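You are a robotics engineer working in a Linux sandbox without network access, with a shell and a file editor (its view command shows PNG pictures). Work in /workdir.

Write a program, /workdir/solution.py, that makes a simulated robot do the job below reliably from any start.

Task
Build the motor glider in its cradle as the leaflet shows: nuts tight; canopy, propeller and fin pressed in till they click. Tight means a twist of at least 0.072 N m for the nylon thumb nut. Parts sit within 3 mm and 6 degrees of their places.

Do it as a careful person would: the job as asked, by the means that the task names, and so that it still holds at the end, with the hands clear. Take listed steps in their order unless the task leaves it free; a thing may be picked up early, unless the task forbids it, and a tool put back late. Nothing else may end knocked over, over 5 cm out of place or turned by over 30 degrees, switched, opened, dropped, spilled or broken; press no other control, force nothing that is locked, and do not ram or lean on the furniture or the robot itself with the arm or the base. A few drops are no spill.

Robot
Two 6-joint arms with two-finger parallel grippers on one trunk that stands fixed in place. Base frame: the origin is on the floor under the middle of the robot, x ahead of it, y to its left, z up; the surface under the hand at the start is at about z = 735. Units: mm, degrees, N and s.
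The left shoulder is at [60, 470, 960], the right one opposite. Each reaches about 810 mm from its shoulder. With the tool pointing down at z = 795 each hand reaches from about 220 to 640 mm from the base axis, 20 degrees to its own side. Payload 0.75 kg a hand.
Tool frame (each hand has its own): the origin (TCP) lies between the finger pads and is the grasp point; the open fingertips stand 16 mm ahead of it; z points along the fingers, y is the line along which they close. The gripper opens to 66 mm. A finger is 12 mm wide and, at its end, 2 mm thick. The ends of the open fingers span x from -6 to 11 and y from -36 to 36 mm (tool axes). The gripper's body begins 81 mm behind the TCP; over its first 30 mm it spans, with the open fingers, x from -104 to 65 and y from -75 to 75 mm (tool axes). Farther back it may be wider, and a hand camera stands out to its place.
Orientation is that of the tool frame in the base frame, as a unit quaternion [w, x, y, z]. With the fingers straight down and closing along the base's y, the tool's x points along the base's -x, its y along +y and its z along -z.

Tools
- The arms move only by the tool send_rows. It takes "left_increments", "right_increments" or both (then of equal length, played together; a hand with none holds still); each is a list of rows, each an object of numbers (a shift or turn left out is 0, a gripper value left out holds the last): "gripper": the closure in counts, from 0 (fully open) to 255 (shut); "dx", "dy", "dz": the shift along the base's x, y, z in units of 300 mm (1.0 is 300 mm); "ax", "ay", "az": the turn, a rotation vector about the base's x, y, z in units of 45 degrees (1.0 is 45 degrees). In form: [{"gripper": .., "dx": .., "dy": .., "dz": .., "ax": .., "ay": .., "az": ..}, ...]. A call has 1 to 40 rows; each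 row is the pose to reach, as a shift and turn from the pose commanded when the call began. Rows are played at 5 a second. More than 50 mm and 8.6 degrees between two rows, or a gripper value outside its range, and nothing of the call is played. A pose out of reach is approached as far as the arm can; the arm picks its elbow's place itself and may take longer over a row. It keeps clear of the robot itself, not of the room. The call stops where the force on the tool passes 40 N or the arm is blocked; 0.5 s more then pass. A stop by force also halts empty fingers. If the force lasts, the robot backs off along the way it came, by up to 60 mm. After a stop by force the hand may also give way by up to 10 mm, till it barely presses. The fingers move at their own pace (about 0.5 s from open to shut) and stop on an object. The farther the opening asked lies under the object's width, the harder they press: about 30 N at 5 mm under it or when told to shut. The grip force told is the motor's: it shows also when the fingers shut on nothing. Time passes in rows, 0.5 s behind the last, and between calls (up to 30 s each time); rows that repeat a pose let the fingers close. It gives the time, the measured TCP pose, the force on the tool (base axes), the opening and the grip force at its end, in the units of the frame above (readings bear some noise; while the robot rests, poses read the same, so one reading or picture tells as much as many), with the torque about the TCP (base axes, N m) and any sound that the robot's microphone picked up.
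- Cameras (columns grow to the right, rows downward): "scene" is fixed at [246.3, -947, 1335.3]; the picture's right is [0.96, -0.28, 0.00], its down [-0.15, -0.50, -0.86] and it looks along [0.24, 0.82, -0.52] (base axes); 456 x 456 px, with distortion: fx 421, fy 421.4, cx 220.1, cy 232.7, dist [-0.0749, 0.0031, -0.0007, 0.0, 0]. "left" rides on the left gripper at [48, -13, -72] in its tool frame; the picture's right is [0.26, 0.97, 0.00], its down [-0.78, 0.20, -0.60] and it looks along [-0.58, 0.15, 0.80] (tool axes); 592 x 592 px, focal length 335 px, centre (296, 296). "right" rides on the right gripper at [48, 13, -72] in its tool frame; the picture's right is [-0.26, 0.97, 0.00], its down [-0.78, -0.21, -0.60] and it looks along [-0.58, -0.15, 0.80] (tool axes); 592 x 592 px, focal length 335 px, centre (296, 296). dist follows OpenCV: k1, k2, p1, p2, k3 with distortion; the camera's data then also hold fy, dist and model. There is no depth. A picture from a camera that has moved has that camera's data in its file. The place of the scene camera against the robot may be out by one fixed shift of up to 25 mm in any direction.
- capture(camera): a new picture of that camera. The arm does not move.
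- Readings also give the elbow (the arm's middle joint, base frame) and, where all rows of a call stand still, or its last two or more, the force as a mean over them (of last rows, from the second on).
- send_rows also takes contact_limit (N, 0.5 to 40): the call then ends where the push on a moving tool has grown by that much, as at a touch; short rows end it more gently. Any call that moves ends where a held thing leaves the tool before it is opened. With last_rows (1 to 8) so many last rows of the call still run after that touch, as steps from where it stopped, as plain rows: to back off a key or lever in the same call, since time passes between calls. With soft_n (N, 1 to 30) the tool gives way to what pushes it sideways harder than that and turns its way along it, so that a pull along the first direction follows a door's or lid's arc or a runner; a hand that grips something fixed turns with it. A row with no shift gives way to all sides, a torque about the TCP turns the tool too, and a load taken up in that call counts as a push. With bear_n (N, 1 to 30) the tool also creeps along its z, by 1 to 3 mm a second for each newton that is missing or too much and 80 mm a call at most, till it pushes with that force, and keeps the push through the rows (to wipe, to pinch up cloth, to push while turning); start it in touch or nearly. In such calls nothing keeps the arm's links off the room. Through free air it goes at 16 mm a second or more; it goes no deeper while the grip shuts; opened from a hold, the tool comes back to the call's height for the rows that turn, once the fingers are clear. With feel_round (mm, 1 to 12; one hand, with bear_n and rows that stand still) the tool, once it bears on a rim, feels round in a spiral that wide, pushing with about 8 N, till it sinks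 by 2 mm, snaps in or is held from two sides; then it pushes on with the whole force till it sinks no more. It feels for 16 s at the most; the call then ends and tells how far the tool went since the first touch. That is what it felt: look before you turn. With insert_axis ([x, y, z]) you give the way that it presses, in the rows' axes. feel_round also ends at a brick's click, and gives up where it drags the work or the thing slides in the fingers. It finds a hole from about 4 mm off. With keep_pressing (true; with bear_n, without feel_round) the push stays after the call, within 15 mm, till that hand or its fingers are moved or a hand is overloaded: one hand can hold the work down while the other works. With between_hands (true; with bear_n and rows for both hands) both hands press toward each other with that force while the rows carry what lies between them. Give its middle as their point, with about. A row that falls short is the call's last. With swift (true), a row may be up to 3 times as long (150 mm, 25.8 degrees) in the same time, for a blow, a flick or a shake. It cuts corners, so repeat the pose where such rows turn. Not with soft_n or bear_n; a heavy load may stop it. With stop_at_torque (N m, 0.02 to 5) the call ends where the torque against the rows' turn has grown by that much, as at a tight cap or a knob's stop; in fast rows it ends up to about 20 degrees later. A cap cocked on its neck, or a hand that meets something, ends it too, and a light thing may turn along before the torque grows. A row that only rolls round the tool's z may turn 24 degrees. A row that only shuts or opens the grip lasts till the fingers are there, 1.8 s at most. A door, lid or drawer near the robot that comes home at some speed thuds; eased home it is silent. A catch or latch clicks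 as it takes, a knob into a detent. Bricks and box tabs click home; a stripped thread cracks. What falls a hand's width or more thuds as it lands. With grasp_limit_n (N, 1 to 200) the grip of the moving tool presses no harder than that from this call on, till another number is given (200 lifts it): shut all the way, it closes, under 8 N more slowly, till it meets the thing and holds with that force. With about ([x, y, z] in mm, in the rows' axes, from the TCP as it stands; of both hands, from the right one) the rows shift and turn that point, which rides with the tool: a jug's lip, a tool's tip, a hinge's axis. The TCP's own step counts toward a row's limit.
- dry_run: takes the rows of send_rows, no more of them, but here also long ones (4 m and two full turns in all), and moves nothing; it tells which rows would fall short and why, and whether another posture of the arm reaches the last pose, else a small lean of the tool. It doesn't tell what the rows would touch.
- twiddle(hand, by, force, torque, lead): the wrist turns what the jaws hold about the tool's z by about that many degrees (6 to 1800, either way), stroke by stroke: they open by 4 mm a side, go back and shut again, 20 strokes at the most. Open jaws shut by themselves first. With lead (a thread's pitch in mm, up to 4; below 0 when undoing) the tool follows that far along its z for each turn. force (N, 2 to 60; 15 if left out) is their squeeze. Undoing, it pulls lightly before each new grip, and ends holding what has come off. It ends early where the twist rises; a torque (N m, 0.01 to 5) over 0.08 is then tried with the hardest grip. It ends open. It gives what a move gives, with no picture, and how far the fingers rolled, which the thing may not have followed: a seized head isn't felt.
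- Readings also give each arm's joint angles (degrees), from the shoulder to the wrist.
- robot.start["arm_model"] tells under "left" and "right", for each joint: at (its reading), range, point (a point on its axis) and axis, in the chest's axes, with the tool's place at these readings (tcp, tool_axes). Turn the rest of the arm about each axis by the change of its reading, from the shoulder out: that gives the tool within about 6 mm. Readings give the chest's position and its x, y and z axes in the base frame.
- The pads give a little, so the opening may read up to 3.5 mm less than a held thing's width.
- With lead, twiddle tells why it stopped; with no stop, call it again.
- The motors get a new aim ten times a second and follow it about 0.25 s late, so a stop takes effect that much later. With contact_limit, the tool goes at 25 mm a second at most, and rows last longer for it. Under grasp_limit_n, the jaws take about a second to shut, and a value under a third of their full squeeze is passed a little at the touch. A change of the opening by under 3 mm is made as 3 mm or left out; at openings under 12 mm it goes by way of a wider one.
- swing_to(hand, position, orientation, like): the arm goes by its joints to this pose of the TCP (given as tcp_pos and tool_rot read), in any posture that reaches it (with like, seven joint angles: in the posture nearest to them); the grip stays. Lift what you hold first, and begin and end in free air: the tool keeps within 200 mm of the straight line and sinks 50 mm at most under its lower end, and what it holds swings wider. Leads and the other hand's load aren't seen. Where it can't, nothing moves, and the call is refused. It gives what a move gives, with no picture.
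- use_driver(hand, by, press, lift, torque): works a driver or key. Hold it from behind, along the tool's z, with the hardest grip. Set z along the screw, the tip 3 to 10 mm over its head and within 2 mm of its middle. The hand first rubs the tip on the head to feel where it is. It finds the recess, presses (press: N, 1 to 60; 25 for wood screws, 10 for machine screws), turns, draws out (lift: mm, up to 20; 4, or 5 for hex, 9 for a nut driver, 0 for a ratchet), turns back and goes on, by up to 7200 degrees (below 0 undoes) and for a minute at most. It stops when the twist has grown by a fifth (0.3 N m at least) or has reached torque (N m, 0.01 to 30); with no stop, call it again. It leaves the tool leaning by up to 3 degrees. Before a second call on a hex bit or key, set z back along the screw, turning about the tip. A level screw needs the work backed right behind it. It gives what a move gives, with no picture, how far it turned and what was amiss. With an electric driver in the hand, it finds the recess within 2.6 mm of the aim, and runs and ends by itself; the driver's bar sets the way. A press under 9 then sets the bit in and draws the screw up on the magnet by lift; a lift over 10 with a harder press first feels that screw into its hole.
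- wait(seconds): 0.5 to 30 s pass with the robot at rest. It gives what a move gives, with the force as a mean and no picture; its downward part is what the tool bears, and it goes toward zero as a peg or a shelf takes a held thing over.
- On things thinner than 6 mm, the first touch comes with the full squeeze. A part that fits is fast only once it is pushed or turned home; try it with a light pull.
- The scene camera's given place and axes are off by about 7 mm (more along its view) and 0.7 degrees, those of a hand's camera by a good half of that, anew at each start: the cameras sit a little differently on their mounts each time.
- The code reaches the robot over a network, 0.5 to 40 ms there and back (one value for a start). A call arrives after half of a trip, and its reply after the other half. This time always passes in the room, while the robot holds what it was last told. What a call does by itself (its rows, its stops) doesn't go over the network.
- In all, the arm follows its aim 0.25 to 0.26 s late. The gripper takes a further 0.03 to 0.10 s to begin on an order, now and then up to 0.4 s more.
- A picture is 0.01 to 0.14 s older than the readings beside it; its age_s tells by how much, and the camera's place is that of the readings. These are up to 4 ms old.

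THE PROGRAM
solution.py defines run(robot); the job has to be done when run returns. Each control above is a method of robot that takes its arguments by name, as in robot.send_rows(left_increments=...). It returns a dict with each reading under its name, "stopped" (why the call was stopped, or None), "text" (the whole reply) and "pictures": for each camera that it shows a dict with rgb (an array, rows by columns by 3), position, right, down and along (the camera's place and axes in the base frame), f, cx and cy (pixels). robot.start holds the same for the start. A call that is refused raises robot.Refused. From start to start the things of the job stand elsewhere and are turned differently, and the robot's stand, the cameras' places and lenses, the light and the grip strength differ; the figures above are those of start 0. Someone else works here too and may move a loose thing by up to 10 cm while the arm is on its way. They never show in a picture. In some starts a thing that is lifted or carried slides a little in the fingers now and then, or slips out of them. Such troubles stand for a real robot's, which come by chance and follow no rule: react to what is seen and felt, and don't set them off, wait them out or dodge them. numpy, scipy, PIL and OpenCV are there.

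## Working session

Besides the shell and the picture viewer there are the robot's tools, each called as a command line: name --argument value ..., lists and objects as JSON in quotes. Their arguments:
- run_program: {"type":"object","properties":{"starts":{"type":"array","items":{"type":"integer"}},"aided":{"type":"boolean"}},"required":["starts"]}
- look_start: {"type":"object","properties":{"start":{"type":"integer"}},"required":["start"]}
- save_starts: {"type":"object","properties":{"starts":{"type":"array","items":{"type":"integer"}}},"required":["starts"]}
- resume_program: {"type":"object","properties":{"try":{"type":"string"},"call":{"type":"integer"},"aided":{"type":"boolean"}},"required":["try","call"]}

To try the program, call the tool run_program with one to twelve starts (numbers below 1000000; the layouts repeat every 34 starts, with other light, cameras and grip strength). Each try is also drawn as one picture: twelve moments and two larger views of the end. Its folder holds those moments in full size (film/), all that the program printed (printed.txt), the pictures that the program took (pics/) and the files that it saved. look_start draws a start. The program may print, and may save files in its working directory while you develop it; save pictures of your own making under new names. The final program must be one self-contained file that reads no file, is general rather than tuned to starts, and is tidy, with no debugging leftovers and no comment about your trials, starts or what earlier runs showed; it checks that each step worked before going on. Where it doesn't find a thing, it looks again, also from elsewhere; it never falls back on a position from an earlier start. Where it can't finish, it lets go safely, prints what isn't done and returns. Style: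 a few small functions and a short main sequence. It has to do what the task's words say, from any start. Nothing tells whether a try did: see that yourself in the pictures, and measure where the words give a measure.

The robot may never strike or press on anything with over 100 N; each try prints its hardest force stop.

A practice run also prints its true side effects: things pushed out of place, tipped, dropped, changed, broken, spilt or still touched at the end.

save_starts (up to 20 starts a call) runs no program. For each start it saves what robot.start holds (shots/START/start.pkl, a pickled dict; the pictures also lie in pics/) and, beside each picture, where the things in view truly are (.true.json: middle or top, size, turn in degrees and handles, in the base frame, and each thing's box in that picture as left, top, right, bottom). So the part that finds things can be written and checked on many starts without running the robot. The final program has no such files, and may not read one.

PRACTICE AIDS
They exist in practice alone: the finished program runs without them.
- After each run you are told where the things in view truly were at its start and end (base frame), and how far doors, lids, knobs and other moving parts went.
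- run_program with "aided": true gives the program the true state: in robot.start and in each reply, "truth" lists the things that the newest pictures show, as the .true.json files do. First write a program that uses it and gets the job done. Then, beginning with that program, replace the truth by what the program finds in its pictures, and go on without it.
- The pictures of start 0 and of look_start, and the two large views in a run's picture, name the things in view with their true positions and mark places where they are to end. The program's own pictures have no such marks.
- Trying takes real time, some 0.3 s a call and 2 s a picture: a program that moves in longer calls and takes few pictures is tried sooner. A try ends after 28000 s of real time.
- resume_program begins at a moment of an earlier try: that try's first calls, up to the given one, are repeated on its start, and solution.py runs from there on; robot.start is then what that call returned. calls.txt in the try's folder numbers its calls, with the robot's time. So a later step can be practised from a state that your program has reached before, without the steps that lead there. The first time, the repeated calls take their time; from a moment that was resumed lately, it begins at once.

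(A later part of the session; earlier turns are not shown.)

```bash
cd /workdir; cat src/g_find.py | tail -n +331; cat src/e_kit.py
```

```text
def follow_up(bench, part, views, hints, spot):
    """Hunts for a part that isn't seen lying in any plain way: at a spot just looked at, or anywhere once there are views enough."""
    if spot is None and len(views) < (2 if part.upset else 10):
        return
    hints.append(hunt(bench, part, views, *((0 * X if part.lost_at is None else part.lost_at, 400) if spot is None else (spot, 15))))
    if hints[-1].sure:
        part.frame = hints[-1].frame
        note('hunted', part.name, hints[-1].score, hints[-1].spot, part.frame[2, :3])  #DEV


def search(bench, wanted):
    """Looks round until these parts are found, first near where they were last, and takes a close look at whatever may be one."""
    hope, missing = np.where(overhang(CELLS) < 40, 1.0, 0.2), [part for part in wanted if part.frame is None]
    if not missing:
        return
    choices, views, hints, tried, surveys = outlooks(bench), [], [], [], 0
    for part in missing:
        if part.lost_at is not None:
            hope += 20 * (norm((CELLS - part.lost_at)[:, :2], axis=1) < 120)
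        if (spot := seat_near(bench, part, part.lost_at)) is not None:
            hints.append(Hint(2.2, None, False, part, spot))
    while missing := {part.name: part for part in wanted[::-1] if part.frame is None}:
        if len(views) >= 40:
            raise Trouble(f"not found: {', '.join(missing)}")
        lying = bench.things()[2:]
        rated = [(score - 0.6 * sum(name == part.name and norm(spot - old) < 30 for name, old in tried), part.name, spot)
                 for score, _, _, part, spot in hints if part.name in missing and (not lying or room(lying, spot[None]) > 3)]
        score, name, spot = max(rated, key=lambda hint: hint[0], default=(-1, None, None))
        if score > max(1.55 - 0.3 * surveys, 0.72):
            tried.append((name, spot))
            place, sought = vantage(bench, missing[name], spot, views), [missing[name]]
        else:
            hinted = sum(norm(CELLS - spot, axis=1) < 30 for _, _, spot in rated) > 0
            arm, tool, seen = choices.pop(np.argmax([hope * (1 + 5 * hinted) @ seen for _, _, seen in choices]))
            place, sought, spot, hope, surveys = (arm, tool), missing.values(), None, hope * np.where(seen, 0.1, 1), surveys + 1
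        if place:
            bench.travel(*place, 66)
            views.append(place[0].look())
            boxes = [part for part in bench.parts if part.frame is None and len(part.flips) > 1]
            spot_parts(bench, place[0], views[-1], views[:-1], hints)
            for part in sought:
                if part.frame is None:
                    follow_up(bench, part, views, hints, spot)
            for part in boxes:
                if part.frame is not None and not entered(bench, part):
                    read_label(bench, part, views)


def measure(bench, arm, view, part, guess, share=0.52):
    """Refines where a resting part is from a guess; tells whether that share of its outline is seen there."""
    middle, axis = (guess[:3, 3], guess[:3, 1]) if housed(part, guess) else (apply(guess, part.shape.middle), Z)
    others = screens(bench, arm, part)
    fits = [view.fit(part.shape, guess, play(part, guess), others, (12, 6, 3, 2), middle)]
    if quality(fits[0]) < 0.75:
        round_on_top = len(part.twins) > 2 and abs(guess[2, 2]) > 0.9
        turns = [turn * axis for turn in ([0] if round_on_top else range(-16, 17, 4))]
        start = view.seek(part.shape, [moved(guess, np.r_[0, 0, 0, turn], middle) for turn in turns], corners(*2 * [np.arange(-12, 13, 1.5)], [0]))
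        fits.append(view.fit(part.shape, start, play(part, guess), others, (6, 3, 2), middle))
    frame, _, agree, expected = max(fits, key=quality)
    note('measure', part.name, [fit[2:] for fit in fits], between(guess, frame, middle))  #DEV
    if agree > max(15, share * expected):
        part.frame = frame
        return True
    return False


def squashed(arm):
    """The shape of the held part; foam is narrower in the grip."""
    if not arm.load.foam:
        return arm.load.shape
    return arm.load.shape.at(np.diag([*(1 + (min((arm.gap + 1) / arm.width, 1) - 1) * arm.hold[1, :3].round() ** 2), 1]))


def measure_load(bench, arm, view, doubt, turns=((0, 0, 0),)):
    """Refines how a part sits in the fingers, in which it may have made one of some turns; searches farther where it has slipped."""
    tool, part, shape = arm.tool, arm.load, squashed(arm)
    pinch, others = apply(tool, PINCH), screens(bench, arm, part)
    guesses = [tool @ moved(arm.hold, np.r_[0, 0, 0, turn], PINCH) for turn in turns]
    fits = [max((view.fit(shape, guess, turned(doubt, tool), others, (10, 5, 3, 2), pinch) for guess in guesses), key=quality)]
    arm.hold = inv(tool) @ (guesses[0] if len(turns) == 1 else fits[0][0])
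    if quality(fits[0]) < 0.75:
        frames = [tool @ moved(arm.hold, np.r_[0, 0, 0, turn * Y], PINCH) for turn in range(-24, 25, 4)]
        start = view.seek(shape, frames, corners(np.arange(-9, 10, 1.5), [0], np.arange(-6, 10, 1.5)) @ tool[:3, :3].T)
        fits.append(view.fit(shape, start, turned(spread(2, 1, 2, 2, 4, 2), tool), others, (8, 5, 3, 2), pinch))
    frame, _, agree, expected = fits[-1] if quality(fits[-1]) > max(0.69, quality(fits[0]) + 0.15) and fits[-1][2] > fits[0][2] + 22 else fits[0]
    note('load', part.name, [fit[2:] for fit in fits], between(arm.hold, inv(tool) @ frame, PINCH))  #DEV
    if agree > max(12, 0.45 * expected):
        arm.hold = inv(tool) @ frame


def rolled(turn):
    """The fuselage's frame when it has rolled that far in its cradle."""
    return moved(FUSELAGE_HOME, (0, 0, abs(turn) / 10, 0, turn, 0), apply(FUSELAGE_HOME, 54 * Z))


def beside_glider(bench, arm):
    return [thing for thing in screens(bench, arm) if thing[0] is not bench.glider]


def measure_glider(bench, arm, view, point, slid, sunk):
    """Refines where the glider lies, and gives the share of it that is seen.

    It slides along its cradle and gives under a push; where it may have slid far, it may also have rolled.
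    """
    others, shifts = beside_glider(bench, arm), np.arange(-12, 12.1, 0.5)
    guess, doubt = moved(FUSELAGE_HOME, bench.fuselage[1, 3] * Y), spread(0.7, 0.6, sunk, sunk / 4, 0.7, 0.2)

    def oddness(shift):
        return np.minimum((shift / slid) ** 2, 10)

    shift = shifts[np.argmax(view.slide(bench.glider, guess, others, shifts) - oddness(shifts))]
    fits = [view.fit(bench.glider, moved(guess, along * Y), doubt, others, (10, 5, 3, 2), point) for along in {0, shift * (abs(shift) > 1)}]
    grid, groups = corners(np.arange(-3, 3.1), np.arange(-4, 20), np.arange(-2, 2.1)), [[moved(FUSELAGE_HOME, (0, 0, 0, 0, 0, turn)) for turn in (0, -1.5, 1.5)]]
    if slid > 10:
        grid, groups = corners((-2, 0, 2), np.arange(-52, 61), (0, 3, 6)), groups + [[rolled(turn) for turn in (-20, -14, -8, 8, 14, 20)]]
    for frames in groups:
        if max(map(quality, fits)) < 0.65:
            far = view.fit(bench.glider, view.seek(bench.glider, frames, grid), doubt + spread(1, 3, 1, 0.5, 2, 0.5), others, (6, 3, 2), point)
            fits += [far] if quality(far) > max(map(quality, fits)) + 0.15 else []
    frame, _, agree, expected = max(fits, key=lambda fit: fit[2] - oddness(fit[0][1, 3] - guess[1, 3]))
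    note('glider', [fit[2:] for fit in fits], between(FUSELAGE_HOME, frame, point))  #DEV
    if agree > max(20, 0.5 * expected):
        bench.fuselage = frame
    return (agree + 15) / (expected + 15)


def comes_along(bench, arm, shift):
    """Whether the glider is seen to have followed a shift of the hand."""
    view, doubt, pinch = arm.look(), spread(1, 2, 1.5, 2, 3, 2), apply(arm.tool, PINCH)
    stays, follows = [view.fit(bench.glider, pose(step) @ bench.fuselage, doubt, beside_glider(bench, arm), (10, 5, 3, 2), pinch)
                      for step in (0 * shift, shift)]
    note('along', shift, stays[2:], follows[2:], between(bench.fuselage, follows[0], pinch))  #DEV
    return quality(follows) > max(quality(stays) + 0.15, 0.45) and between(bench.fuselage, follows[0], pinch)[:3] @ unit(shift) > 5


def find_board_again(bench, arm):
    """Makes sure with a free hand where the board stands, and passes that on to the other arm if it has moved."""
    bench.fuselage, other = FUSELAGE_HOME, bench.other(arm)
    arm.board_moved(0 * X)
    find_bearings(bench, arm, 1)
    shift = (arm.board - other.board)[:3, 3] * (1, 1, 0)
    if norm(shift) > 20:
        other.board_moved(shift, 0.3)


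def find_glider(bench):
    """Looks for the glider with a free hand, also far from its place."""
    arm = bench.free()[0]
    side = 1 if arm.side == 'left' else -1
    for attempt, (along, azimuth) in enumerate(((30, -45), (-20, -60), (90, -20))):
        target = apply(FUSELAGE_HOME, (0, side * along, DECK))
        bench.travel(arm, looking_at(arm, target, 250, side * azimuth, 62), 66)
        if measure_glider(bench, arm, arm.look(), target, 20, 0.3) > 0.5 and (attempt or abs(bench.fuselage[1, 3]) < 35):
            return
        if attempt == 0:
            find_board_again(bench, arm)
    raise Trouble('the glider is not found')


def measure_seated(bench, arm, part):
    """Measures a part that has been let go at its seat; tells whether it is seen there."""
    view, middle = arm.look(), apply(part.frame, part.shape.middle)
    measure_glider(bench, arm, view, middle, 1.5, 0.3)
    seat, others = bench.fuselage @ part.seat, screens(bench, arm, part)
    guesses = [part.frame] + [pose(height * part.way) @ seat for height in (0, part.depth / 2, part.depth)]
    snug = view.fit(part.shape, seat, spread(0.5, 0.5, 0.4, 1, 1, 1), others, (10, 5, 3, 2), middle)
    loose = max((view.fit(part.shape, guess, spread(2, 2, 2, 5, 5, 5), others, (12, 6, 3, 2), middle) for guess in guesses), key=quality)
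    odds = [quality(fit) - min(norm(apply(fit[0] - part.frame, part.shape.middle)), 10) / 70 for fit in (loose, snug)]
    frame, _, agree, expected = loose if odds[0] > odds[1] + 0.08 else snug
    note('seated', part.name, snug[2:], loose[2:], between(seat, frame, middle))  #DEV
    if agree > max(12, 0.55 * expected):
        part.frame = frame
        return True
    return False


def inspect(bench, part, arm=None):
    """Finds out how a part lies at its seat, from where the arm is or else from other sides."""
    spot, views = apply(part.frame, part.shape.middle), []
    if arm and measure_seated(bench, arm, part):
        return
    for attempt in range(2):
        if place := vantage(bench, part, spot, views):
            bench.travel(*place, 66)
            if measure_seated(bench, place[0], part):
                return
            views.append(View.planned(place[1] @ place[0].mount))
    part.lose(spot, True)
    raise Trouble(f'the {part.name} is not seen in its seat')


def misfit(bench, part):
    """How far a part is out of its seat, beside it and turned from it."""
    if part.frame is None:
        return np.full(3, np.inf)
    seat = bench.fuselage @ part.seat
    miss = min((between(seat, part.frame @ twin, apply(seat, part.shape.middle)) for twin in part.twins), key=lambda miss: norm(miss[3:]))
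    out = miss[:3] @ part.way
    return np.array([out, norm(miss[:3] - out * part.way), norm(miss[3:5] if len(part.twins) > 2 else miss[3:])])


def entered(bench, part):
    """Whether a part is at least part way in its seat."""
    limits = (part.thread + part.depth - 3, 5.5, 30) if part.thread else (max(part.depth - 3, 2), 2.5, 8)
    return part.fast or np.all(misfit(bench, part) < limits)


def is_flush(bench, part):
    return bool(np.all(misfit(bench, part) < ((1.5, 5.5, 30) if part.thread else (1.5, 2.2, 5))))


def is_home(bench, part):
    return part.clicked if part.clicks else is_flush(bench, part)
from d_arm import *  #DEV


# ---------------------------------------------------------------- the parts and how to hold them

LEANS = range(-55, 56, 5)
SKEWS = list(itertools.product((0, -15, 15, -30, 30), (0, -12, 12)))
# Ranges of the logarithms of red to green, of green and of blue to green, each less that of the board's mat.
HUES = dict(yellow=((0.1, -1.2, -3), (0.72, 2, -0.72)), black=((0, -3, -0.4), (0.5, -0.45, 0.04)), blue=((-1, -3, 0.06), (0.25, 0.3, 1)),
            smoke=((-0.2, -3, -0.09), (0.24, -0.55, 0.2)), red=((0.75, -2, -0.45), (2, 0, 0)), orange=((0.54, -1.2, -1.05), (1.15, 0.3, -0.44)),
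            white=((0.15, -0.7, -0.45), (0.55, 2, -0.1)), dark=((-0.2, -3, -0.4), (0.5, -0.55, 0.2)))
# Each part's colour, and that of its tips beyond some distance from its middle.
COLOURS = dict(battery=['yellow'], receiver=['black'], servo=['blue'], canopy=['smoke'], fin=['red'], nut=['orange'],
               propeller=['white', 'dark', 13.5], tailplane=['white', 'red', 62], wing=['white', 'red', 172])


def has_hue(tones, colour):
    low, high = HUES[colour]
    ratios = tones - tones[..., 1:2] * (1, 0, 1)
    return np.all((ratios > low) & (ratios < high), -1)


def coats(shape, colour, tips=None, reach=np.inf):
    """Points on a part's surface, with their normals, by colour."""
    points = shape.scatter(0.1)
    out = np.abs(points[:, 0]) / reach
    return {'dark' if colour in ('black', 'smoke') else colour: points[out < 1.06], **({tips: points[out > 0.94]} if tips else {})}


def askew(tools, swing, tilt):
    """Tool poses swung about the upright and tilted sideways; a loose part lines up with the fingers as they shut."""
    result = pose(turn=swing * Z) @ tools @ moved(pose(), (0, 0, 0, tilt, 0, 0), PINCH)
    result[..., :3, 3] += (tools - result)[..., :3, :] @ np.r_[PINCH, 1]
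    return result


def pinches(point, axis, width, leans, cost=0.0):
    """Tool poses in a part's frame that close along an axis on a point, each with the width held and a cost."""
    result = []
    for lean, across in itertools.product(leans, (axis, -axis)):
        along = rot(lean * axis) @ (X if axis[2] else -Z)
        turn = np.c_[np.cross(across, along), across, along]
        result.append((pose(point - turn @ PINCH, turn), width, cost))
    return result


def top_pinches(point, axis, width, cost=0.0):
    """Grips on what a box shows above its pocket; the more the hand leans, the higher its tips have to be."""
    return [grip for lean in LEANS for grip in pinches(point + 3 * abs(np.sin(np.radians(lean))) * Z, axis, width, [lean], cost)]


def middle_pinches(size):
    return [grip for axis, width in zip((X, Y, Z), size) for grip in pinches(size[2] / 2 * Z, axis, width, range(0, 360, 15), 1)]


def box_pinches(size):
    return top_pinches(12.5 * Z, X, size[0]) + top_pinches(12.5 * Z, Y, size[1], 0.3) + middle_pinches(size)


def servo_pinches(horn):
    grips = top_pinches((0, 5, 13), X, 11) + top_pinches((0, 7.5, 13), X, 11, 0.5) + top_pinches(13.5 * Z, Y, 22) + middle_pinches((11, 22, 20))
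    return [(hold, width, cost) for hold, width, cost in grips if horn.distance(apply(hold, hand_cloud(width)[0])).min() > 2.5]


def rests(shape):
    """The poses in which a shape lies on a level top at the origin, the upright one first."""
    planes, result = ConvexHull(shape.points).equations, []
    heights = -(planes[:, :3] @ shape.middle + planes[:, 3])
    for down in (-Z, X, -X, Y, -Y, Z):
        best = np.argmin(heights + 1000 * (planes[:, :3] @ down < 0.95))
        axis = np.cross(planes[best, :3], -Z)
        turn = rot(angle(planes[best, :3], -Z) * (unit(axis) if norm(axis) > 1e-6 else Y))
        result.append(pose(heights[best] * Z - turn @ shape.middle, turn))
    return result


def spun(count, axis=Z, about=(0, 0, 0)):
    """The turns about an axis that leave a part looking the same."""
    return np.array([moved(pose(), np.r_[0, 0, 0, turn * axis], about) for turn in np.arange(count) * 360 / count])


class Part:
    """A piece of the kit. Its seat is in the fuselage's frame; it goes in against its way, and over its depth.

    After that it may have a thread to go down. Its crown is where a fingertip can press it home. Of its rests it can be
    put down on the steady ones. Foam gives under the fingers. Its twins are turns that make no difference, and its flips
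    those that only its label tells apart.
    """

    def __init__(self, name, shape, seat, depth, grips, crown=None, twins=spun(1), home=None, steady=(0, 1, 2), way=Z, thread=0,
                 flips=1, clicks=False, foam=False, drops=False):
        self.name, self.shape, self.seat, self.depth, self.way, self.thread, self.clicks = name, shape, pose(seat), depth, way, thread, clicks
        self.grips, self.widths, self.costs = map(np.array, zip(*grips))
        self.rests, self.cloud, self.twins, self.flips = rests(shape), shape.cloud(6), twins, spun(flips, X, shape.middle)
        self.steady = [self.rests[index] for index in steady]
        self.colour, self.coats = COLOURS[name][0], coats(shape, *COLOURS[name])
        self.vivid = self.colour in ('yellow', 'blue', 'orange')
        self.crown, self.home, self.foam, self.drops = crown, home, foam, drops
        self.frame, self.source, self.lost_at, self.grip, self.tries = home, home, None, 0, 0
        self.clicked = self.done = self.stuck = self.fast = self.upset = False

    def lose(self, place, upset=False):
        """Forgets where the part is; if it was upset, it may lie any way up."""
        self.frame, self.lost_at, self.upset, self.fast = None, place, self.upset or upset, False

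    def shun(self):
        """Makes the grip last tried, and those like it, less likely to be chosen again."""
        self.costs = self.costs + 2 * (np.einsum('ijk,jk->i', self.grips[:, :3, :3], self.grips[self.grip, :3, :3]) > 2.93)


def propeller_pinches():
    """Grips on its spinner; with the hand turned the second way, the camera sees the blades edge-on."""
    grips = pinches((0, 17, -1), X, 26, range(-55, -14, 5))
    return [(hold, width, 2.5 * (index % 2)) for index, (hold, width, _) in enumerate(grips)]


def tailplane_pinches():
    """Grips on its edges: deep ones for its holder, and shallow ones for when it lies on something."""
    grips = [grip for height, cost in ((-1, 0), (1.3, 1), (2.4, 2)) for grip in pinches(height * Z, Y, 59.3, range(-15, 16, 5), cost)]
    return grips + [grip for lean in range(-45, 46, 5) if abs(lean) > 15 for grip in pinches((1.3 + abs(lean) / 16) * Z, Y, 59.3, [lean], 3)]


def fin_pinches():
    """Grips on its faces and, for when it lies flat, on its edges."""
    grips, across = pinches((0, -3, 32), X, 5, LEANS), rot(16.7 * X) @ Y
    for side, lean in itertools.product((-1, 1), range(0, 56, 5)):
        grips += pinches(((lean / 16 - 1.2) * -side, -13.2, 49.5), across, 43.5, [side * lean + 90 * (1 - side)], 3)
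    return grips


def kit():
    """The parts in the leaflet's order."""
    battery, receiver, servo = Shape([Solid(bevelled(16, 44, 20, 1.5), YELLOW)]), Shape([Solid(bevelled(14, 22, 20, 1.5), DARK)]), servo_shape()
    parts = [Part('battery', battery, (0, 136, 54), 10, box_pinches((16, 44, 20)), 20 * Z, spun(2), flips=2),
             Part('receiver', receiver, (0, 96, 54), 10, box_pinches((14, 22, 20)), 20 * Z, spun(2), flips=4)]
    parts += [Part('servo', servo, (0, y, 54), 10, servo_pinches(servo.solids[2]), (0, -5, 25.7)) for y in (-39, -71)]
    grips = [grip for y, z in ((0, 6), (-18, 6), (16, 6), (-34, 6), (28, 5), (8, 11), (-25, 11))
             for grip in pinches((0, y, z), X, 42, LEANS, abs(y) / 12 + (z - 6) / 3)]
    parts.append(Part('canopy', canopy_shape(), (0, 123.3, DECK), 16, grips, (0, -5, 25.3), clicks=True))
    parts.append(Part('propeller', propeller_shape(), (0, 200, 56), 12, propeller_pinches(), None, spun(2, Y),
                      pose((2, 370, 21), 8.5 * Y), [0], way=Y, clicks=True))
    parts.append(Part('tailplane', tailplane_shape(), (0, -176, DECK), 4, tailplane_pinches(), (6, 0, 5), spun(2, Y, 2.5 * Z),
                      pose((20, -285, 10)), [0], foam=True, drops=True))
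    parts.append(Part('fin', fin_shape(), (0, -176, 53), 16, fin_pinches(), home=pose((100, -385, 0)), steady=(1, 2), clicks=True, foam=True))
    grips = [grip for lean in range(-10, 31, 5) for grip in pinches((0, -33, 3.4 + abs(lean - 9) / 14), X, 32, [lean])]
    parts.append(Part('wing', WING, (0, 28, 80), 20, grips, 9 * Z, home=WING_HOME, steady=[0], foam=True))
    grips = pinches(7.5 * Z, Y, 15.5, range(-135, 136, 5)) + pinches(6 * Z, Z, 12, range(0, 360, 15), 1)
    return parts + [Part('nut', nut_shape(), (0, y, 89), 7, grips, twins=spun(24), thread=4) for y in STUDS]
```

```bash
cd /workdir; cat src/b_model.py; cat dev/x14.py dev/x19.py dev/x18.py; cat dev/harness.py
```

```text
from a_geom import *  #DEV


# ---------------------------------------------------------------- the kit and the hand
# Each part is drawn as it sits in the finished glider: y toward the nose, z up.

DARK, WHITE, PALE = (-0.33, -0.33, -0.33), (0.8, 0.3, -0.1), (1.0, 0.0, -0.6)
RED, YELLOW, BLUE, ORANGE = (1.0, -0.7, -0.5), (0.6, 0.4, -1.0), (0.9, -3.0, 1.9), (1.0, -0.2, -0.8)
BOARD_HALF, BOARD_THICKNESS = np.array([195.0, 450.0]), 12.0
GRID = (np.array([-172.27, -123.05, -73.89, -24.84, 24.79, 73.93, 123.11, 172.23]),
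        np.array([-422.16, -372.39, -322.61, -272.72, -223.09, -174.15, -124.38, -74.62, -24.89,
                  24.98, 74.73, 124.45, 174.16, 223.79, 272.82, 322.55, 372.27, 422.07]))
DECK, STUDS = 64.0, (50.0, 6.0)
PINCH = np.array([4.2, 0.0, 14.6])


def cylinder(radius, y, low, high, tint=None, count=10):
    return Solid(np.r_[ring(radius, 0, y, low, count), ring(radius, 0, y, high, count)], tint)


def fuselage_shape():
    stations = [(170, 22, 38), (-20, 22.1, 38), (-142.4, 11.1, 44), (-207, 9.1, 46)]
    sections = [np.r_[corners((-w, w), [y], (DECK, keel + 8)), corners((8 - w, w - 8), [y], [keel])] for y, w, keel in stations]
    turns = np.arange(0, 360, 22.5)
    nose = np.r_[oval(170, 21.1, 37, 71.3, 0.35, turns), oval(185, 20.2, 37.2, 72.7, 0.8, turns), oval(200, 13.5, 42.5, 69.5, 1, turns)]
    saddle = np.r_[corners((-22, 22), (76.6, -22), [DECK]), corners((-20, 20), (76.6, -5), [80])]
    solids = [Solid(np.r_[a, b]) for a, b in zip(sections, sections[1:])] + [Solid(nose, RED), Solid(saddle)]
    solids += [cylinder(2, y, 80, 100) for y in STUDS] + [cylinder(2, y, DECK, 68) for y in (-153, -199)]
    rear = [(side * w, y, DECK) for side in (-1, 1) for y, w, _ in stations[1:][::-side]]
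    marks = [Mark(rectangle(0, 123.5, DECK, 44.1, 93), WHITE, (1, 3), 1), Mark(rear, WHITE, range(5), 1), Mark(rectangle(0, 160, DECK, 40, 20), WHITE, [2])]
    pockets = [(136, 17, 45), (96, 15, 23), (-39, 11.9, 22.9), (-71, 11.9, 22.9), (-176, 5.6, 26.8)]
    marks += [Mark(rectangle(0, y, DECK, width, length), DARK, wall=-1) for y, width, length in pockets]
    return Shape(solids, marks + [Mark(oval(200, 3.2, 52.8, 59.2, 1, -turns), (-1.0, 0.5, 0.5))])


def blocks(*ranges):
    return Shape([Solid(corners(*block)) for block in ranges])


def canopy_shape():
    arches = [(46, 20.7, 10.4), (33.3, 21.5, 18.9), (5.7, 21.5, 25.3), (-25.4, 21.5, 24.3), (-46, 21.2, 18)]
    return Shape([Solid(np.vstack([oval(y, w, -h, h, 0.75, np.arange(0, 181, 15)) for y, w, h in arches]), DARK)])


def propeller_shape():
    blade = np.array([(x, 6.1 + side * sweep + skin, side * chord) for x, sweep, chord in ((12, -1.9, 3.8), (29, -1.7, 5.6), (53, -0.25, 2.2))
                      for side in (-1, 1) for skin in (-0.5, 0.5)])
    spinner = lathe([(0, 13), (16.3, 13), (24, 10.7), (30.1, 6.1), (33, 1.5)], 16)
    return Shape([Solid(spinner, WHITE), Solid(lathe([(0, 2), (-9, 2), (-12, 0.8)], 8)), Solid(blade, DARK), Solid(blade * (-1, 1, -1), DARK)])


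def tailplane_shape():
    outline = mirrored([(12, 30.1), (79.7, 8.1), (85.9, -2.1), (85.9, -23.9), (77.5, -29)], X[:2])
    marks = [Mark(rectangle(0, 0, 5, 5.6, 26.8), DARK), Mark(rectangle(0, -8, 5, 124.2, 34), (0.0, 0.6, 0.4), (1, 3))]
    return Shape([Solid([(x, y, z) for x, y in outline for z in (0, 5)], PALE)], marks + [Mark(ring(2.25, 0, y, 5, 10), DARK) for y in (-23, 23)])


def fin_shape():
    outline = [(29.7, 16), (-5.4, 77.9), (-12.1, 83.7), (-29.8, 83.7), (-36, 77.6), (-31.9, 16)]
    return Shape([Solid([(x, y, z) for y, z in outline for x in (-2.5, 2.5)], RED), Solid(corners((-2.5, 2.5), (-13, 13), (0, 16)), RED)])


def wing_shape():
    half = np.array([(16, 40.1, 2.2), (16, 33.8, 7.5), (16, 16.6, 9.5), (16, -38.2, 1.2), (16, 32.3, 0),
                     (218.7, 32.8, 15.5), (218.7, 28.5, 19.7), (218.7, 16.7, 21), (218.7, -21, 14.8), (218.7, 27.4, 14.9),
                     (231, 27.2, 16.8), (231, 15.7, 18.4), (231, -11.1, 14.6)])
    marks = [Mark(ring(2.4, 0, y, 9, 10), DARK) for y in (-22, 22)] + [Mark([(-7, 30, 9), (7, 30, 9), (0, 38, 9)], RED)]
    return Shape([Solid(corners((-16, 16), (-38, 40), (0, 9)), PALE), Solid(half, PALE), Solid(half * (-1, 1, 1), PALE)], marks)


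def servo_shape():
    return Shape([Solid(bevelled(11, 22, 20, 1.3), BLUE), cylinder(4.5, -5, 20, 24), Solid(corners((-9, 9), (-7.2, -2.8), (24.3, 25.7)), WHITE)])


def nut_shape():
    body = np.vstack([ring(radius, 0, 0, z, 22)[:, [1, 0, 2]] for radius, z in ((6.7, 0), (7.75, 1), (7.75, 11), (6.7, 12))])
    return Shape([Solid(body, ORANGE)], [Mark(ring(2.2, 0, 0, z, 10)[::way], (-1.0, 0.0, 0.3)) for z, way in ((12, 1), (0, -1))])


GROUND = blocks(((-250, 500), (-800, 800), (-60, -BOARD_THICKNESS)), ((-195, 195), (-450, 450), (-BOARD_THICKNESS, 0)),
                ((-250, 500), (635, 900), (-60, 205)))
BEAM = blocks(((-100, 188), (-700, 700), (750, 837)))
STANDS = blocks(((-19, 49), (135, 155), (0, 56)), ((-19, 49), (-10, 10), (0, 56)), ((-5, 35), (-205, -185), (0, 46)),
                ((-5, 35), (-220, -208), (0, 59)), ((-15, 19), (369, 389), (0, 10)), ((89, 111), (-400, -370), (0, 10)),
                ((-29, -21), (-301, -269), (0, 10)), ((61, 69), (-301, -269), (0, 10)), ((-142, -88), (-18, 18), (0, 12)))
FUSELAGE, WING = fuselage_shape(), wing_shape()
FUSELAGE_HOME, WING_HOME = pose((15, 0, 0)), pose((-114, 0, 12), (0, 0, 90))
FUSELAGE_COATS = dict(white=Shape(FUSELAGE.solids[:3] + FUSELAGE.solids[4:]).cloud(6), red=Shape(FUSELAGE.solids[3:4]).cloud(6),
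                      dark=blocks(*[np.c_[mark.corners.min(0) + (2.5, 4, -1), mark.corners.max(0) - (2.5, 4, 0)]
                                    for mark in FUSELAGE.marks if mark.wall < 0]).cloud(4))
MAT = Mark(rectangle(0, 0, 0, 384, 894), (-1.0, -0.1, 0.9))
FINGER = (np.array([(-0.8, 0, 15), (-0.8, 1.6, 15), (9.2, 0, 14.3), (9.2, 1.6, 14.3),
                    (-19.1, 5, -36.9), (-19.1, 25.2, -36.9), (20, 5, -39.6), (20, 25.2, -39.6)]),
          np.r_[corners((-21, 19), (5, 26), [-33]), corners((-27, 25), (5, 27), (-41, -55)), corners((-22, 19), (6, 27), [-81])])
PALM = Shape(blocks(((-24, 24), (-75, 75), (-115, -81)), ((24, 50), (-24, 24), (-100, -86)), ((-106, -24), (-26, 26), (-150, -100)),
                    ((-32, 32), (-36, 36), (-230, -115))).solids
             + [Solid([(x, y, z) for x, z in ((56, -72), (67, -83), (57, -95), (45, -84)) for y in (-26, 26)])])
FINGER_CLOUD, PALM_CLOUD = np.r_[Shape([Solid(FINGER[0])]).cloud(2.5), Shape([Solid(FINGER[1])]).cloud(6)], PALM.cloud(8)


def fingers(gap):
    return Shape([Solid((piece + gap / 2 * Y) * (1, side, 1), tint) for side in (-1, 1) for piece, tint in zip(FINGER, (DARK, None))])


@functools.lru_cache(64)
def hand_cloud(gap):
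    """Points over the hand in the tool's frame, and the room that each needs beyond the fingertips'."""
    points = np.r_[mirrored(FINGER_CLOUD + gap / 2 * Y, Y), PALM_CLOUD]
    return points, np.clip(-points[:, 2] / 20, 0, 5)
from harness import *
import i_main
def run(robot):
    R,B=begin(robot);S['limit']=1700;t0=time.time()
    i_main.Bench=lambda robot:B
    try: i_main.run(R)
    except Stop: say('STOPPED');print('STOPPED', [p.name for p in B.parts if not p.done])
    print('cpu %.0f real %.0f sim %.0f'%(time.process_time(),time.time()-t0,S['t']))
from harness import *
import i_main
from i_main import *
from tp import rel
def run(robot):
    R,B=begin(robot);S['limit']=330
    try:
        wake(B);draw_board(B,HANDY)
        p=B.parts[6]
        for t in range(2):
            if persist(B,1,install,p): break
        say('RESULT',p.name,p.done,t,rel(S['truth'],'tailpl'))
    except (Stop,Trouble) as e: say('STOPPED',e)
from harness import *
import i_main
from i_main import *
from tp import rel
def upset(B,shift):
    stud=np.array([0,STUDS[0],94.5]);arm,tool=handiest(B,apply(B.fuselage,stud))
    B.travel(arm,pose(30*Z)@tool,30);arm.look();rehearse(arm,pose(14*Z)@tool,12);arrive(arm,tool,14);arm.grip(0,8)
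    arm.push(pose(shift)@arm.tool,1.5*unit(shift),apply(tool,PINCH),8);arm.relax();arm.grip(36);arm.glide(pose(35*Z)@arm.tool);arm.look()
    say('UPSET',shift,truth('fusel'))
def run(robot):
    R,B=begin(robot);S['limit']=620;k=start_no()%4
    try:
        wake(B);draw_board(B,HANDY)
        for i in (6,7,8):
            p=B.parts[i]
            if i==8 and k<2:
                upset(B,np.array([(13.,0,0),(-13.,12,0)][k]))
            for t in range(2):
                if persist(B,1,install,p): break
            say('RESULT',p.name,p.done,rel(S['truth'],p.name[:4]))
            if not p.done: break
        if k>=2: upset(B,np.array([(0,22.,0),(14.,0,0)][k-2]))
        persist(B,1,settle);say('RESULT settle',B.fuselage[:3,3],truth('fusel'))
    except (Stop,Trouble) as e: say('STOPPED',e)
import sys,os,pickle,time,re
sys.path[:0]=['/workdir/src','/workdir/dev']
import numpy as np
np.set_printoptions(precision=2,suppress=True,linewidth=200)
import a_geom,d_arm,f_plan
from a_geom import *
S=dict(n=0,t=0,truth={},views=0,bench=None,tag='')
def fmt(a): return '%.2f'%a if isinstance(a,(float,np.floating)) else re.sub(r'\s+',' ',str(a))
def say(*a):
    if a[0]=='CP': return checkpoint(a[1])
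    with open('log.txt','a') as f: f.write('%d %.0fs v%d '%(S['n'],S['t'],S['views']-1)+' '.join(map(fmt,a))+'\n')
    if a[0]=='TROUBLE' and 'Traceback' in str(a[-1]): print(a[-1]);checkpoint('crash');raise Stop()
a_geom.HOOKS[:]=[say]
class Stop(BaseException): pass
class Logged:
    def __init__(s,r): s.r=r;s.start=r.start;s.Refused=r.Refused;s.keep(r.start)
    def keep(s,r):
        for t in r.get('truth') or []:
            old=[u for u in S['truth'].get(t['name'],[]) if norm(np.subtract(u['centre'],t['centre']))>15]
            S['truth'][t['name']]=([t]+old)[:2 if 'nut' in t['name'] or 'servo' in t['name'] else 1]
    def __getattr__(s,name):
        def call(**k):
            if S['t']>S.get('limit',1e9) or os.path.exists('/workdir/STOP') or os.path.exists('STOP'): raise Stop()
            r=getattr(s.r,name)(**k);S['n']+=1;S['t']=r.get('time',S['t']);s.keep(r)
            extra={a:b for a,b in r.items() if not a.startswith(('left','right','chest','time','text','stopped','pictures','truth','stops so','taken'))}
            if r.get('stopped') or extra: say('!!',r.get('stopped') or '',extra)
            if name!='capture':
                with open('calls.pkl','ab') as f: pickle.dump((S['n'],name,k,{a:b for a,b in r.items() if a not in('pictures','truth')}),f)
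            return r
        return call
if not hasattr(d_arm.Arm,'look0'):
    d_arm.Arm.look0=d_arm.Arm.look
if not hasattr(d_arm.Arm,'calibrate0'): d_arm.Arm.calibrate0=d_arm.Arm.calibrate
def calibrate(self,camera,doubt):
    new=between(self.camera_at(self.errors),camera);self.calibrate0(camera,doubt);say('look',self.side[0],'new',new,'res',between(self.camera_at(self.errors),camera))
d_arm.Arm.calibrate=calibrate
def look(self,picture=None,landmarks=None):
    picture=picture or self.capture();v=self.look0(picture,landmarks);B=S['bench']
    if not self.located: say('look',self.side[0],'no grid')
    dump(B,'v%03d.pkl'%S['views'],dict(pic=picture,camera=v.camera,side=self.side,truth=dict(S['truth'])));S['views']+=1
    return v
d_arm.Arm.look=look
def state(B):
    return dict(fuselage=B.fuselage,parts=[{k:v for k,v in p.__dict__.items() if k in('frame','done','seat','lost_at','source','clicked','stuck','upset','tries','fast')} for p in B.parts],
      arms=[{k:(B.parts.index(v) if k=='load' and v is not None else v) for k,v in a.__dict__.items() if k not in('robot','finger_views')} for a in B.arms],extra={k:v for k,v in B.__dict__.items() if k not in('arms','parts','fuselage','robot','glider')})
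def dump(B,name,more={}):
    pickle.dump(dict(state=state(B),n=S['n'],**more),open(name,'wb'))
def restore(st,robot=None):
    B=f_plan.Bench.__new__(f_plan.Bench);B.parts=f_plan.kit();B.fuselage=st['fuselage'];B.upset=False;B.arms=[];B.sounds={};B.__dict__.update(st.get('extra',{}))
    for p,d in zip(B.parts,st['parts']): p.__dict__.update({k:v for k,v in d.items() if k!='seat' or 'seat2' in st.get('extra',{})})
    for d in st['arms']:
        a=d_arm.Arm.__new__(d_arm.Arm);a.aim=None;a.mounted=True;a.finger_views=5*[0];a.__dict__.update(d);a.sounds=B.sounds;a.robot=robot
        if a.load is not None: a.load=B.parts[a.load]
        if len(a.errors)==18:
            a.errors=np.r_[a.errors,np.zeros(6)];P=np.zeros((24,24));P[:18,:18]=a.error_doubt*4;P[18:,18:]=d_arm.SCATTER;a.error_doubt=P;a.looked_from=a.joints;a.ready=a.located=True
        B.arms.append(a)
    B.robot=robot;B.glider=f_plan.assembled([p for p in B.parts if p.done])
    return B
def checkpoint(name): say('CHECKPOINT',name,S['n']);dump(S['bench'],'cp_%s.pkl'%name)
def begin(robot,resume=None,n=None):
    R=Logged(robot)
    if resume:
        d=pickle.load(open(resume,'rb'));B=restore(d['state'],R);S['n']=n or d['n']
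        for a in B.arms:
            if a.side+'_tcp_pos' in robot.start: a.read(robot.start)
    else: B=f_plan.Bench(R)
    B.seat2=1;S['bench']=B;return R,B
def board():
    t=S['truth']['blue project board'][0];return pose((*t['centre'][:2],747),(0,0,(t['yaw']+180)%180-90))
def from_truth(B,only=None):
    b=inv(board())
    for name in('battery','receiver','servo','canopy','nut'):
        P=[p for p in B.parts if p.name==name and not p.done and (only is None or p is only)];T=[t for n,l in S['truth'].items() if name in n for t in l if t['centre'][2]<790]
        for p,t in zip(P,T): p.frame=b@pose((*t['centre'][:2],t['foot_top_z'][0]),(0,0,t['yaw']+90))
def truth(name):
    b=inv(board());return [(apply(b,t['centre']),t['yaw']+90+heading(b),t['tilt'],np.array(t['foot_top_z'])-747) for n,l in S['truth'].items() if name in n for t in l]
def start_no(): return int(os.getcwd().split('start')[-1])
```

```bash
cd /workdir; ls runs | grep -E '^05[1-5]' | tr '\n' ' '; for r in 055_start240 055_start244 053_start277 051_start213; do echo "== $r"; grep -n -E 'PLAN fin|peck|offset|TROUBLE|push|!!|CHECKPOINT|along|glider' runs/$r/log.txt | awk '/PLAN fin/{f=1} f' | head -24 | cut -c1-200; done
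```

```text
051_start205 051_start207 051_start208 051_start209 051_start211 051_start212 051_start213 051_start215 052_start243 052_start247 052_start260 052_start266 053_start272 053_start273 053_start274 053_start275 053_start276 053_start277 053_start278 053_start279 053_start280 053_start281 053_start282 053_start283 054_start284 054_start285 054_start286 054_start287 054_start288 054_start289 054_start290 054_start291 054_start292 054_start293 054_start294 054_start295 055_start240 055_start241 055_start244 055_start245 055_start248 055_start250 055_start253 055_start256 055_start257 055_start263 055_start267 055_start268 == 055_start240
669:300 651s v84 PLAN fin right 22 True 0.00 0.23 [ 14.25 -176.91 52.93]
683:312 674s v88 glider [(259, 299)] [-0.6 -0.66 0.06 -0. -0.03 -0. ]
684:312 674s v88 offset 51.34 [ 5.09 -6.65 0. ] [-0.64 -0.39 0.05]
689:315 681s v89 glider [(297, 330)] [-0.49 -0.7 0.01 0. -0.02 0.05]
690:315 681s v89 offset 22.77 [-1.09 -1.5 0. ] [-0.93 1.07 -0.4 ]
691:315 681s v89 CHECKPOINT over7 315
692:316 684s v89 peck 4.91 [1.45 1.42 0. ] [-2.8 -2.3 6.2]
693:317 688s v89 !!  {'heard': 'pop'}
694:317 688s v89 peck 7.63 [ 0.93 -0.65 0. ] [-2.6 -1.6 9.2]
695:318 692s v89 peck 6.20 [-1.06 -1.22 0. ] [-1.6 -2.8 9.4]
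698:319 692s v90 glider [(31, 338)] [ 2.37 -0.86 0.59 0. -0.23 -0.12]
699:319 692s v90 offset 15.36 [-1.47 -0.91 0. ] [0.38 0.62 0.13]
701:321 694s v91 along [-3.26 -1.68 15.42] (53, 360) (12, 336) [-3.29 -2.33 15.55 -0.23 0.08 -1.21]
704:323 695s v92 glider [(71, 330), (54, 332)] [ 1.43 -0.81 0.07 0. 0.02 -0.01]
705:323 695s v92 offset 44.58 [ 1.66 -0.06 0. ] [-0.99 0.21 -0.25]
707:326 704s v93 glider [(199, 271)] [ 0.05 -0.1 0.15 -0.01 -0.13 0.41]
710:329 712s v94 glider [(61, 358), (49, 348)] [ 1.42 -0.46 0.09 0. -0.03 -0.04]
711:329 712s v94 offset 44.90 [-4.54 -2.62 0. ] [-2.71 0.94 0.92]
716:332 718s v95 glider [(73, 307), (43, 327)] [ 1.46 -0.68 0.06 0.01 -0.17 0.06]
717:332 718s v95 offset 24.00 [ 0.5 -0.39 0. ] [ 0.08 -0.33 -0.04]
718:332 718s v95 CHECKPOINT over7 332
719:333 722s v95 !!  {'heard': 'pop'}
720:333 722s v95 peck 7.19 [ 2.35 -0.17 0. ] [-2.1 -0.9 10.3]
721:334 726s v95 !!  {'heard': 'snap'}
== 055_start244
585:305 710s v84 PLAN fin right 23 True 0.00 0.26 [ 13.91 -176.7 52.91]
599:317 733s v88 glider [(230, 253)] [-1.43 -0.74 -0.02 0. 0.15 -0.38]
600:317 733s v88 offset 49.89 [ 6.01 -6.02 0. ] [-0.57 -0.02 -0.04]
605:320 740s v89 glider [(248, 278)] [-1.38 -1.16 0.31 0. 0.28 -0.34]
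606:320 740s v89 offset 22.50 [-1.08 -0.93 0. ] [ 0.17 0.11 -0.18]
607:320 740s v89 CHECKPOINT over7 320
608:321 743s v89 peck 3.61 [0.99 1.07 0. ] [-1.8 -0.2 5.7]
609:322 747s v89 peck 6.01 [1.75 0.81 0. ] [-2.8 -1.5 10.6]
610:323 751s v89 !!  {'heard': 'pop'}
611:323 751s v89 peck 6.41 [ 0.51 -0.63 0. ] [-1.3 -1.5 10. ]
614:324 751s v90 glider [(35, 290), (45, 295)] [ 0.28 -2.62 1.95 -0.04 -0.4 0.37]
615:324 751s v90 offset 15.51 [-0.11 -0.68 0. ] [-0.15 0.82 -0.27]
616:325 753s v90 !!  {'heard': 'snap'}
618:326 753s v91 along [-3.46 -1.82 14.59] (24, 263) (18, 288) [-3.3 -2.24 14.84 -0.17 1.36 1.03]
621:328 754s v92 glider [(17, 272), (19, 273)] [ 0.02 -2.58 0.01 -0. 0.05 0.02]
622:328 754s v92 offset 46.26 [ 0.89 -1.81 0. ] [ 0.01 -0.75 -0.18]
623:329 758s v92 !! stopped in row 13 (right hand): the held thing left the tool; the commanded pose is now the measured one {'heard': 'thud'}
624:329 758s v92 TROUBLE install stopped in row 13 (right hand): the held thing left the tool; the commanded pose is now the measured one
626:333 765s v93 glider [(216, 248), (217, 249)] [ 0.11 0.14 -0. -0.02 -0.58 0.41]
641:338 774s v95 PLAN fin right 2 True 36.21 50.03 [ 16.7 -175.86 53.08]
656:352 811s v99 glider [(3, 208)] [-0.05 0.34 -0.06 0. 0.21 0.01]
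657:352 811s v99 offset 44.29 [ 1.97 -1.12 0. ] [1.04 0.73 0.89]
659:355 820s v100 glider [(218, 250)] [ 0.11 0.1 0.07 -0.02 -0.65 0.42]
662:358 828s v101 glider [(2, 194)] [-0.01 0.11 -0.01 0. -0.14 -0.01]
== 053_start277
67:59 119s v16 PLAN fin right 22 True 0.00 0.36 [ 15.7 -176.6 53.1]
81:71 142s v20 glider [(256, 285)] [ 1.3 -0.4 0.1 0. -0.2 0.1]
82:71 142s v20 offset 52.35 [ 3.6 -1.7 0. ] [-0.3 -0.8 -0.2]
87:74 149s v21 glider [(279, 308)] [ 1.5 -0.4 0.1 0. -0.1 0.1]
88:74 149s v21 offset 22.57 [-0.6 -0.4 0. ] [-0.8 0.5 -0.1]
89:74 149s v21 CHECKPOINT over7 74
90:75 152s v21 peck 4.91 [-0.1 0.2 0. ] [-1.5 -0.9 9.4]
91:76 156s v21 peck 4.89 [-0. 0.6 0. ] [-1.2 -1.3 9.9]
92:77 160s v21 peck 6.57 [ 2.6 -0.6 0. ] [-0.4 -0.2 9.2]
95:78 160s v22 glider [(47, 283), (58, 314)] [-0.1 8.2 0.4 0. -0. 0. ]
96:78 160s v22 offset 15.53 [ 2.6 -0.3 0. ] [ 0.7 -0.4 -0.4]
98:80 162s v23 along [-4.7 -3.1 11.8] (77, 354) (11, 292) [-5.6 -3.8 12.7 -0.6 -2.5 -1.8]
101:82 164s v24 glider [(52, 290), (51, 295)] [-0.6 -0.4 0. -0. 0.1 -0. ]
102:82 164s v24 offset 45.84 [0.6 0.1 0. ] [-1.2 0.1 0.2]
104:85 172s v25 glider [(160, 176)] [ 0.4 -0.6 0.1 -0. 0.1 -0.2]
107:88 179s v26 glider [(71, 363), (44, 357)] [-0.5 -1.1 0.2 0. 0.2 0. ]
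108:88 179s v26 offset 42.97 [-6.3 -4.6 0. ] [-2.1 1.5 0.7]
113:91 186s v27 glider [(52, 306), (52, 318)] [-0.6 -0.8 0. -0. -0. -0. ]
114:91 186s v27 offset 23.03 [-0.6 -0. 0. ] [-0.1 0. -0.1]
115:91 186s v27 CHECKPOINT over7 91
116:92 190s v27 peck 6.85 [2.3 0.3 0. ] [-1.9 -0.7 10.3]
117:93 194s v27 peck 7.14 [ 1.2 -0.4 0. ] [-1.9 -1.7 9.2]
118:94 198s v27 peck 6.72 [0.3 1.3 0. ] [-2.6 -1.1 10.6]
121:95 198s v28 glider [(51, 289)] [ 0.4 -0.5 -0.3 -0.1 -0.1 -0.1]
== 051_start213
619:320 631s v88 PLAN fin right 22 True 0.00 0.08 [ 15.55 -175.98 53.02]
622:322 635s v89 TROUBLE install the fin is not where it was
625:328 646s v90 PLAN fin right 22 True 8.07 0.08 [ 15.55 -175.98 53.02]
640:342 678s v94 glider [(269, 310)] [ 1.12 0.02 0.13 0.01 -0.15 0.11]
641:342 678s v94 offset 48.49 [ 4.08 -6.32 0. ] [-2.5 0.22 -0.59]
646:345 685s v95 glider [(287, 315)] [ 1.18 -0.01 0.12 0.02 -0.12 0.09]
647:345 685s v95 offset 22.65 [ 0.3 -0.17 0. ] [-0.18 0.01 0.11]
648:345 685s v95 CHECKPOINT over7 345
649:346 688s v95 peck 5.39 [ 0.44 -0.99 0. ] [-2.2 -1.4 8.7]
650:347 692s v95 peck 5.20 [ 0.12 -0.8 0. ] [-2. -1.3 8.3]
651:348 696s v95 peck 3.85 [0.72 0.02 0. ] [-1.7 -0.5 4. ]
654:349 696s v96 glider [(282, 312)] [ 0.45 -0.36 -0.14 0.74 -0.23 0.04]
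655:349 696s v96 offset 13.55 [1.11 0.43 0. ] [-0.49 -0.04 0.08]
658:352 699s v97 glider [(140, 302), (184, 300)] [-0.21 -1.41 0. 0.01 2.89 0.81]
659:352 699s v97 offset 45.92 [4.27 2.38 0. ] [ 0.34 -3.32 -1.17]
664:355 705s v98 glider [(154, 334)] [-0.18 -1.15 0.22 -0. 2.59 0.8 ]
665:355 705s v98 offset 22.18 [0.2 0.51 0. ] [0.08 0.01 0.18]
666:355 705s v98 CHECKPOINT over7 355
667:356 709s v98 peck 3.22 [3. 0.6 0. ] [ 0.6 -0.3 1.3]
668:357 713s v98 !!  {'heard': 'pop'}
669:357 713s v98 peck 8.06 [ 1.85 -0.22 0. ] [-2.7 -1.8 10.6]
670:358 717s v98 peck 7.26 [1.32 0.68 0. ] [-3.9 -2.1 9.5]
673:359 717s v99 glider [(37, 290), (41, 339)] [-0.66 -1.11 -1.71 0.07 0.31 0.02]
674:359 717s v99 offset 16.47 [0.63 0.65 0. ] [-0.28 0.63 -0.1 ]
```

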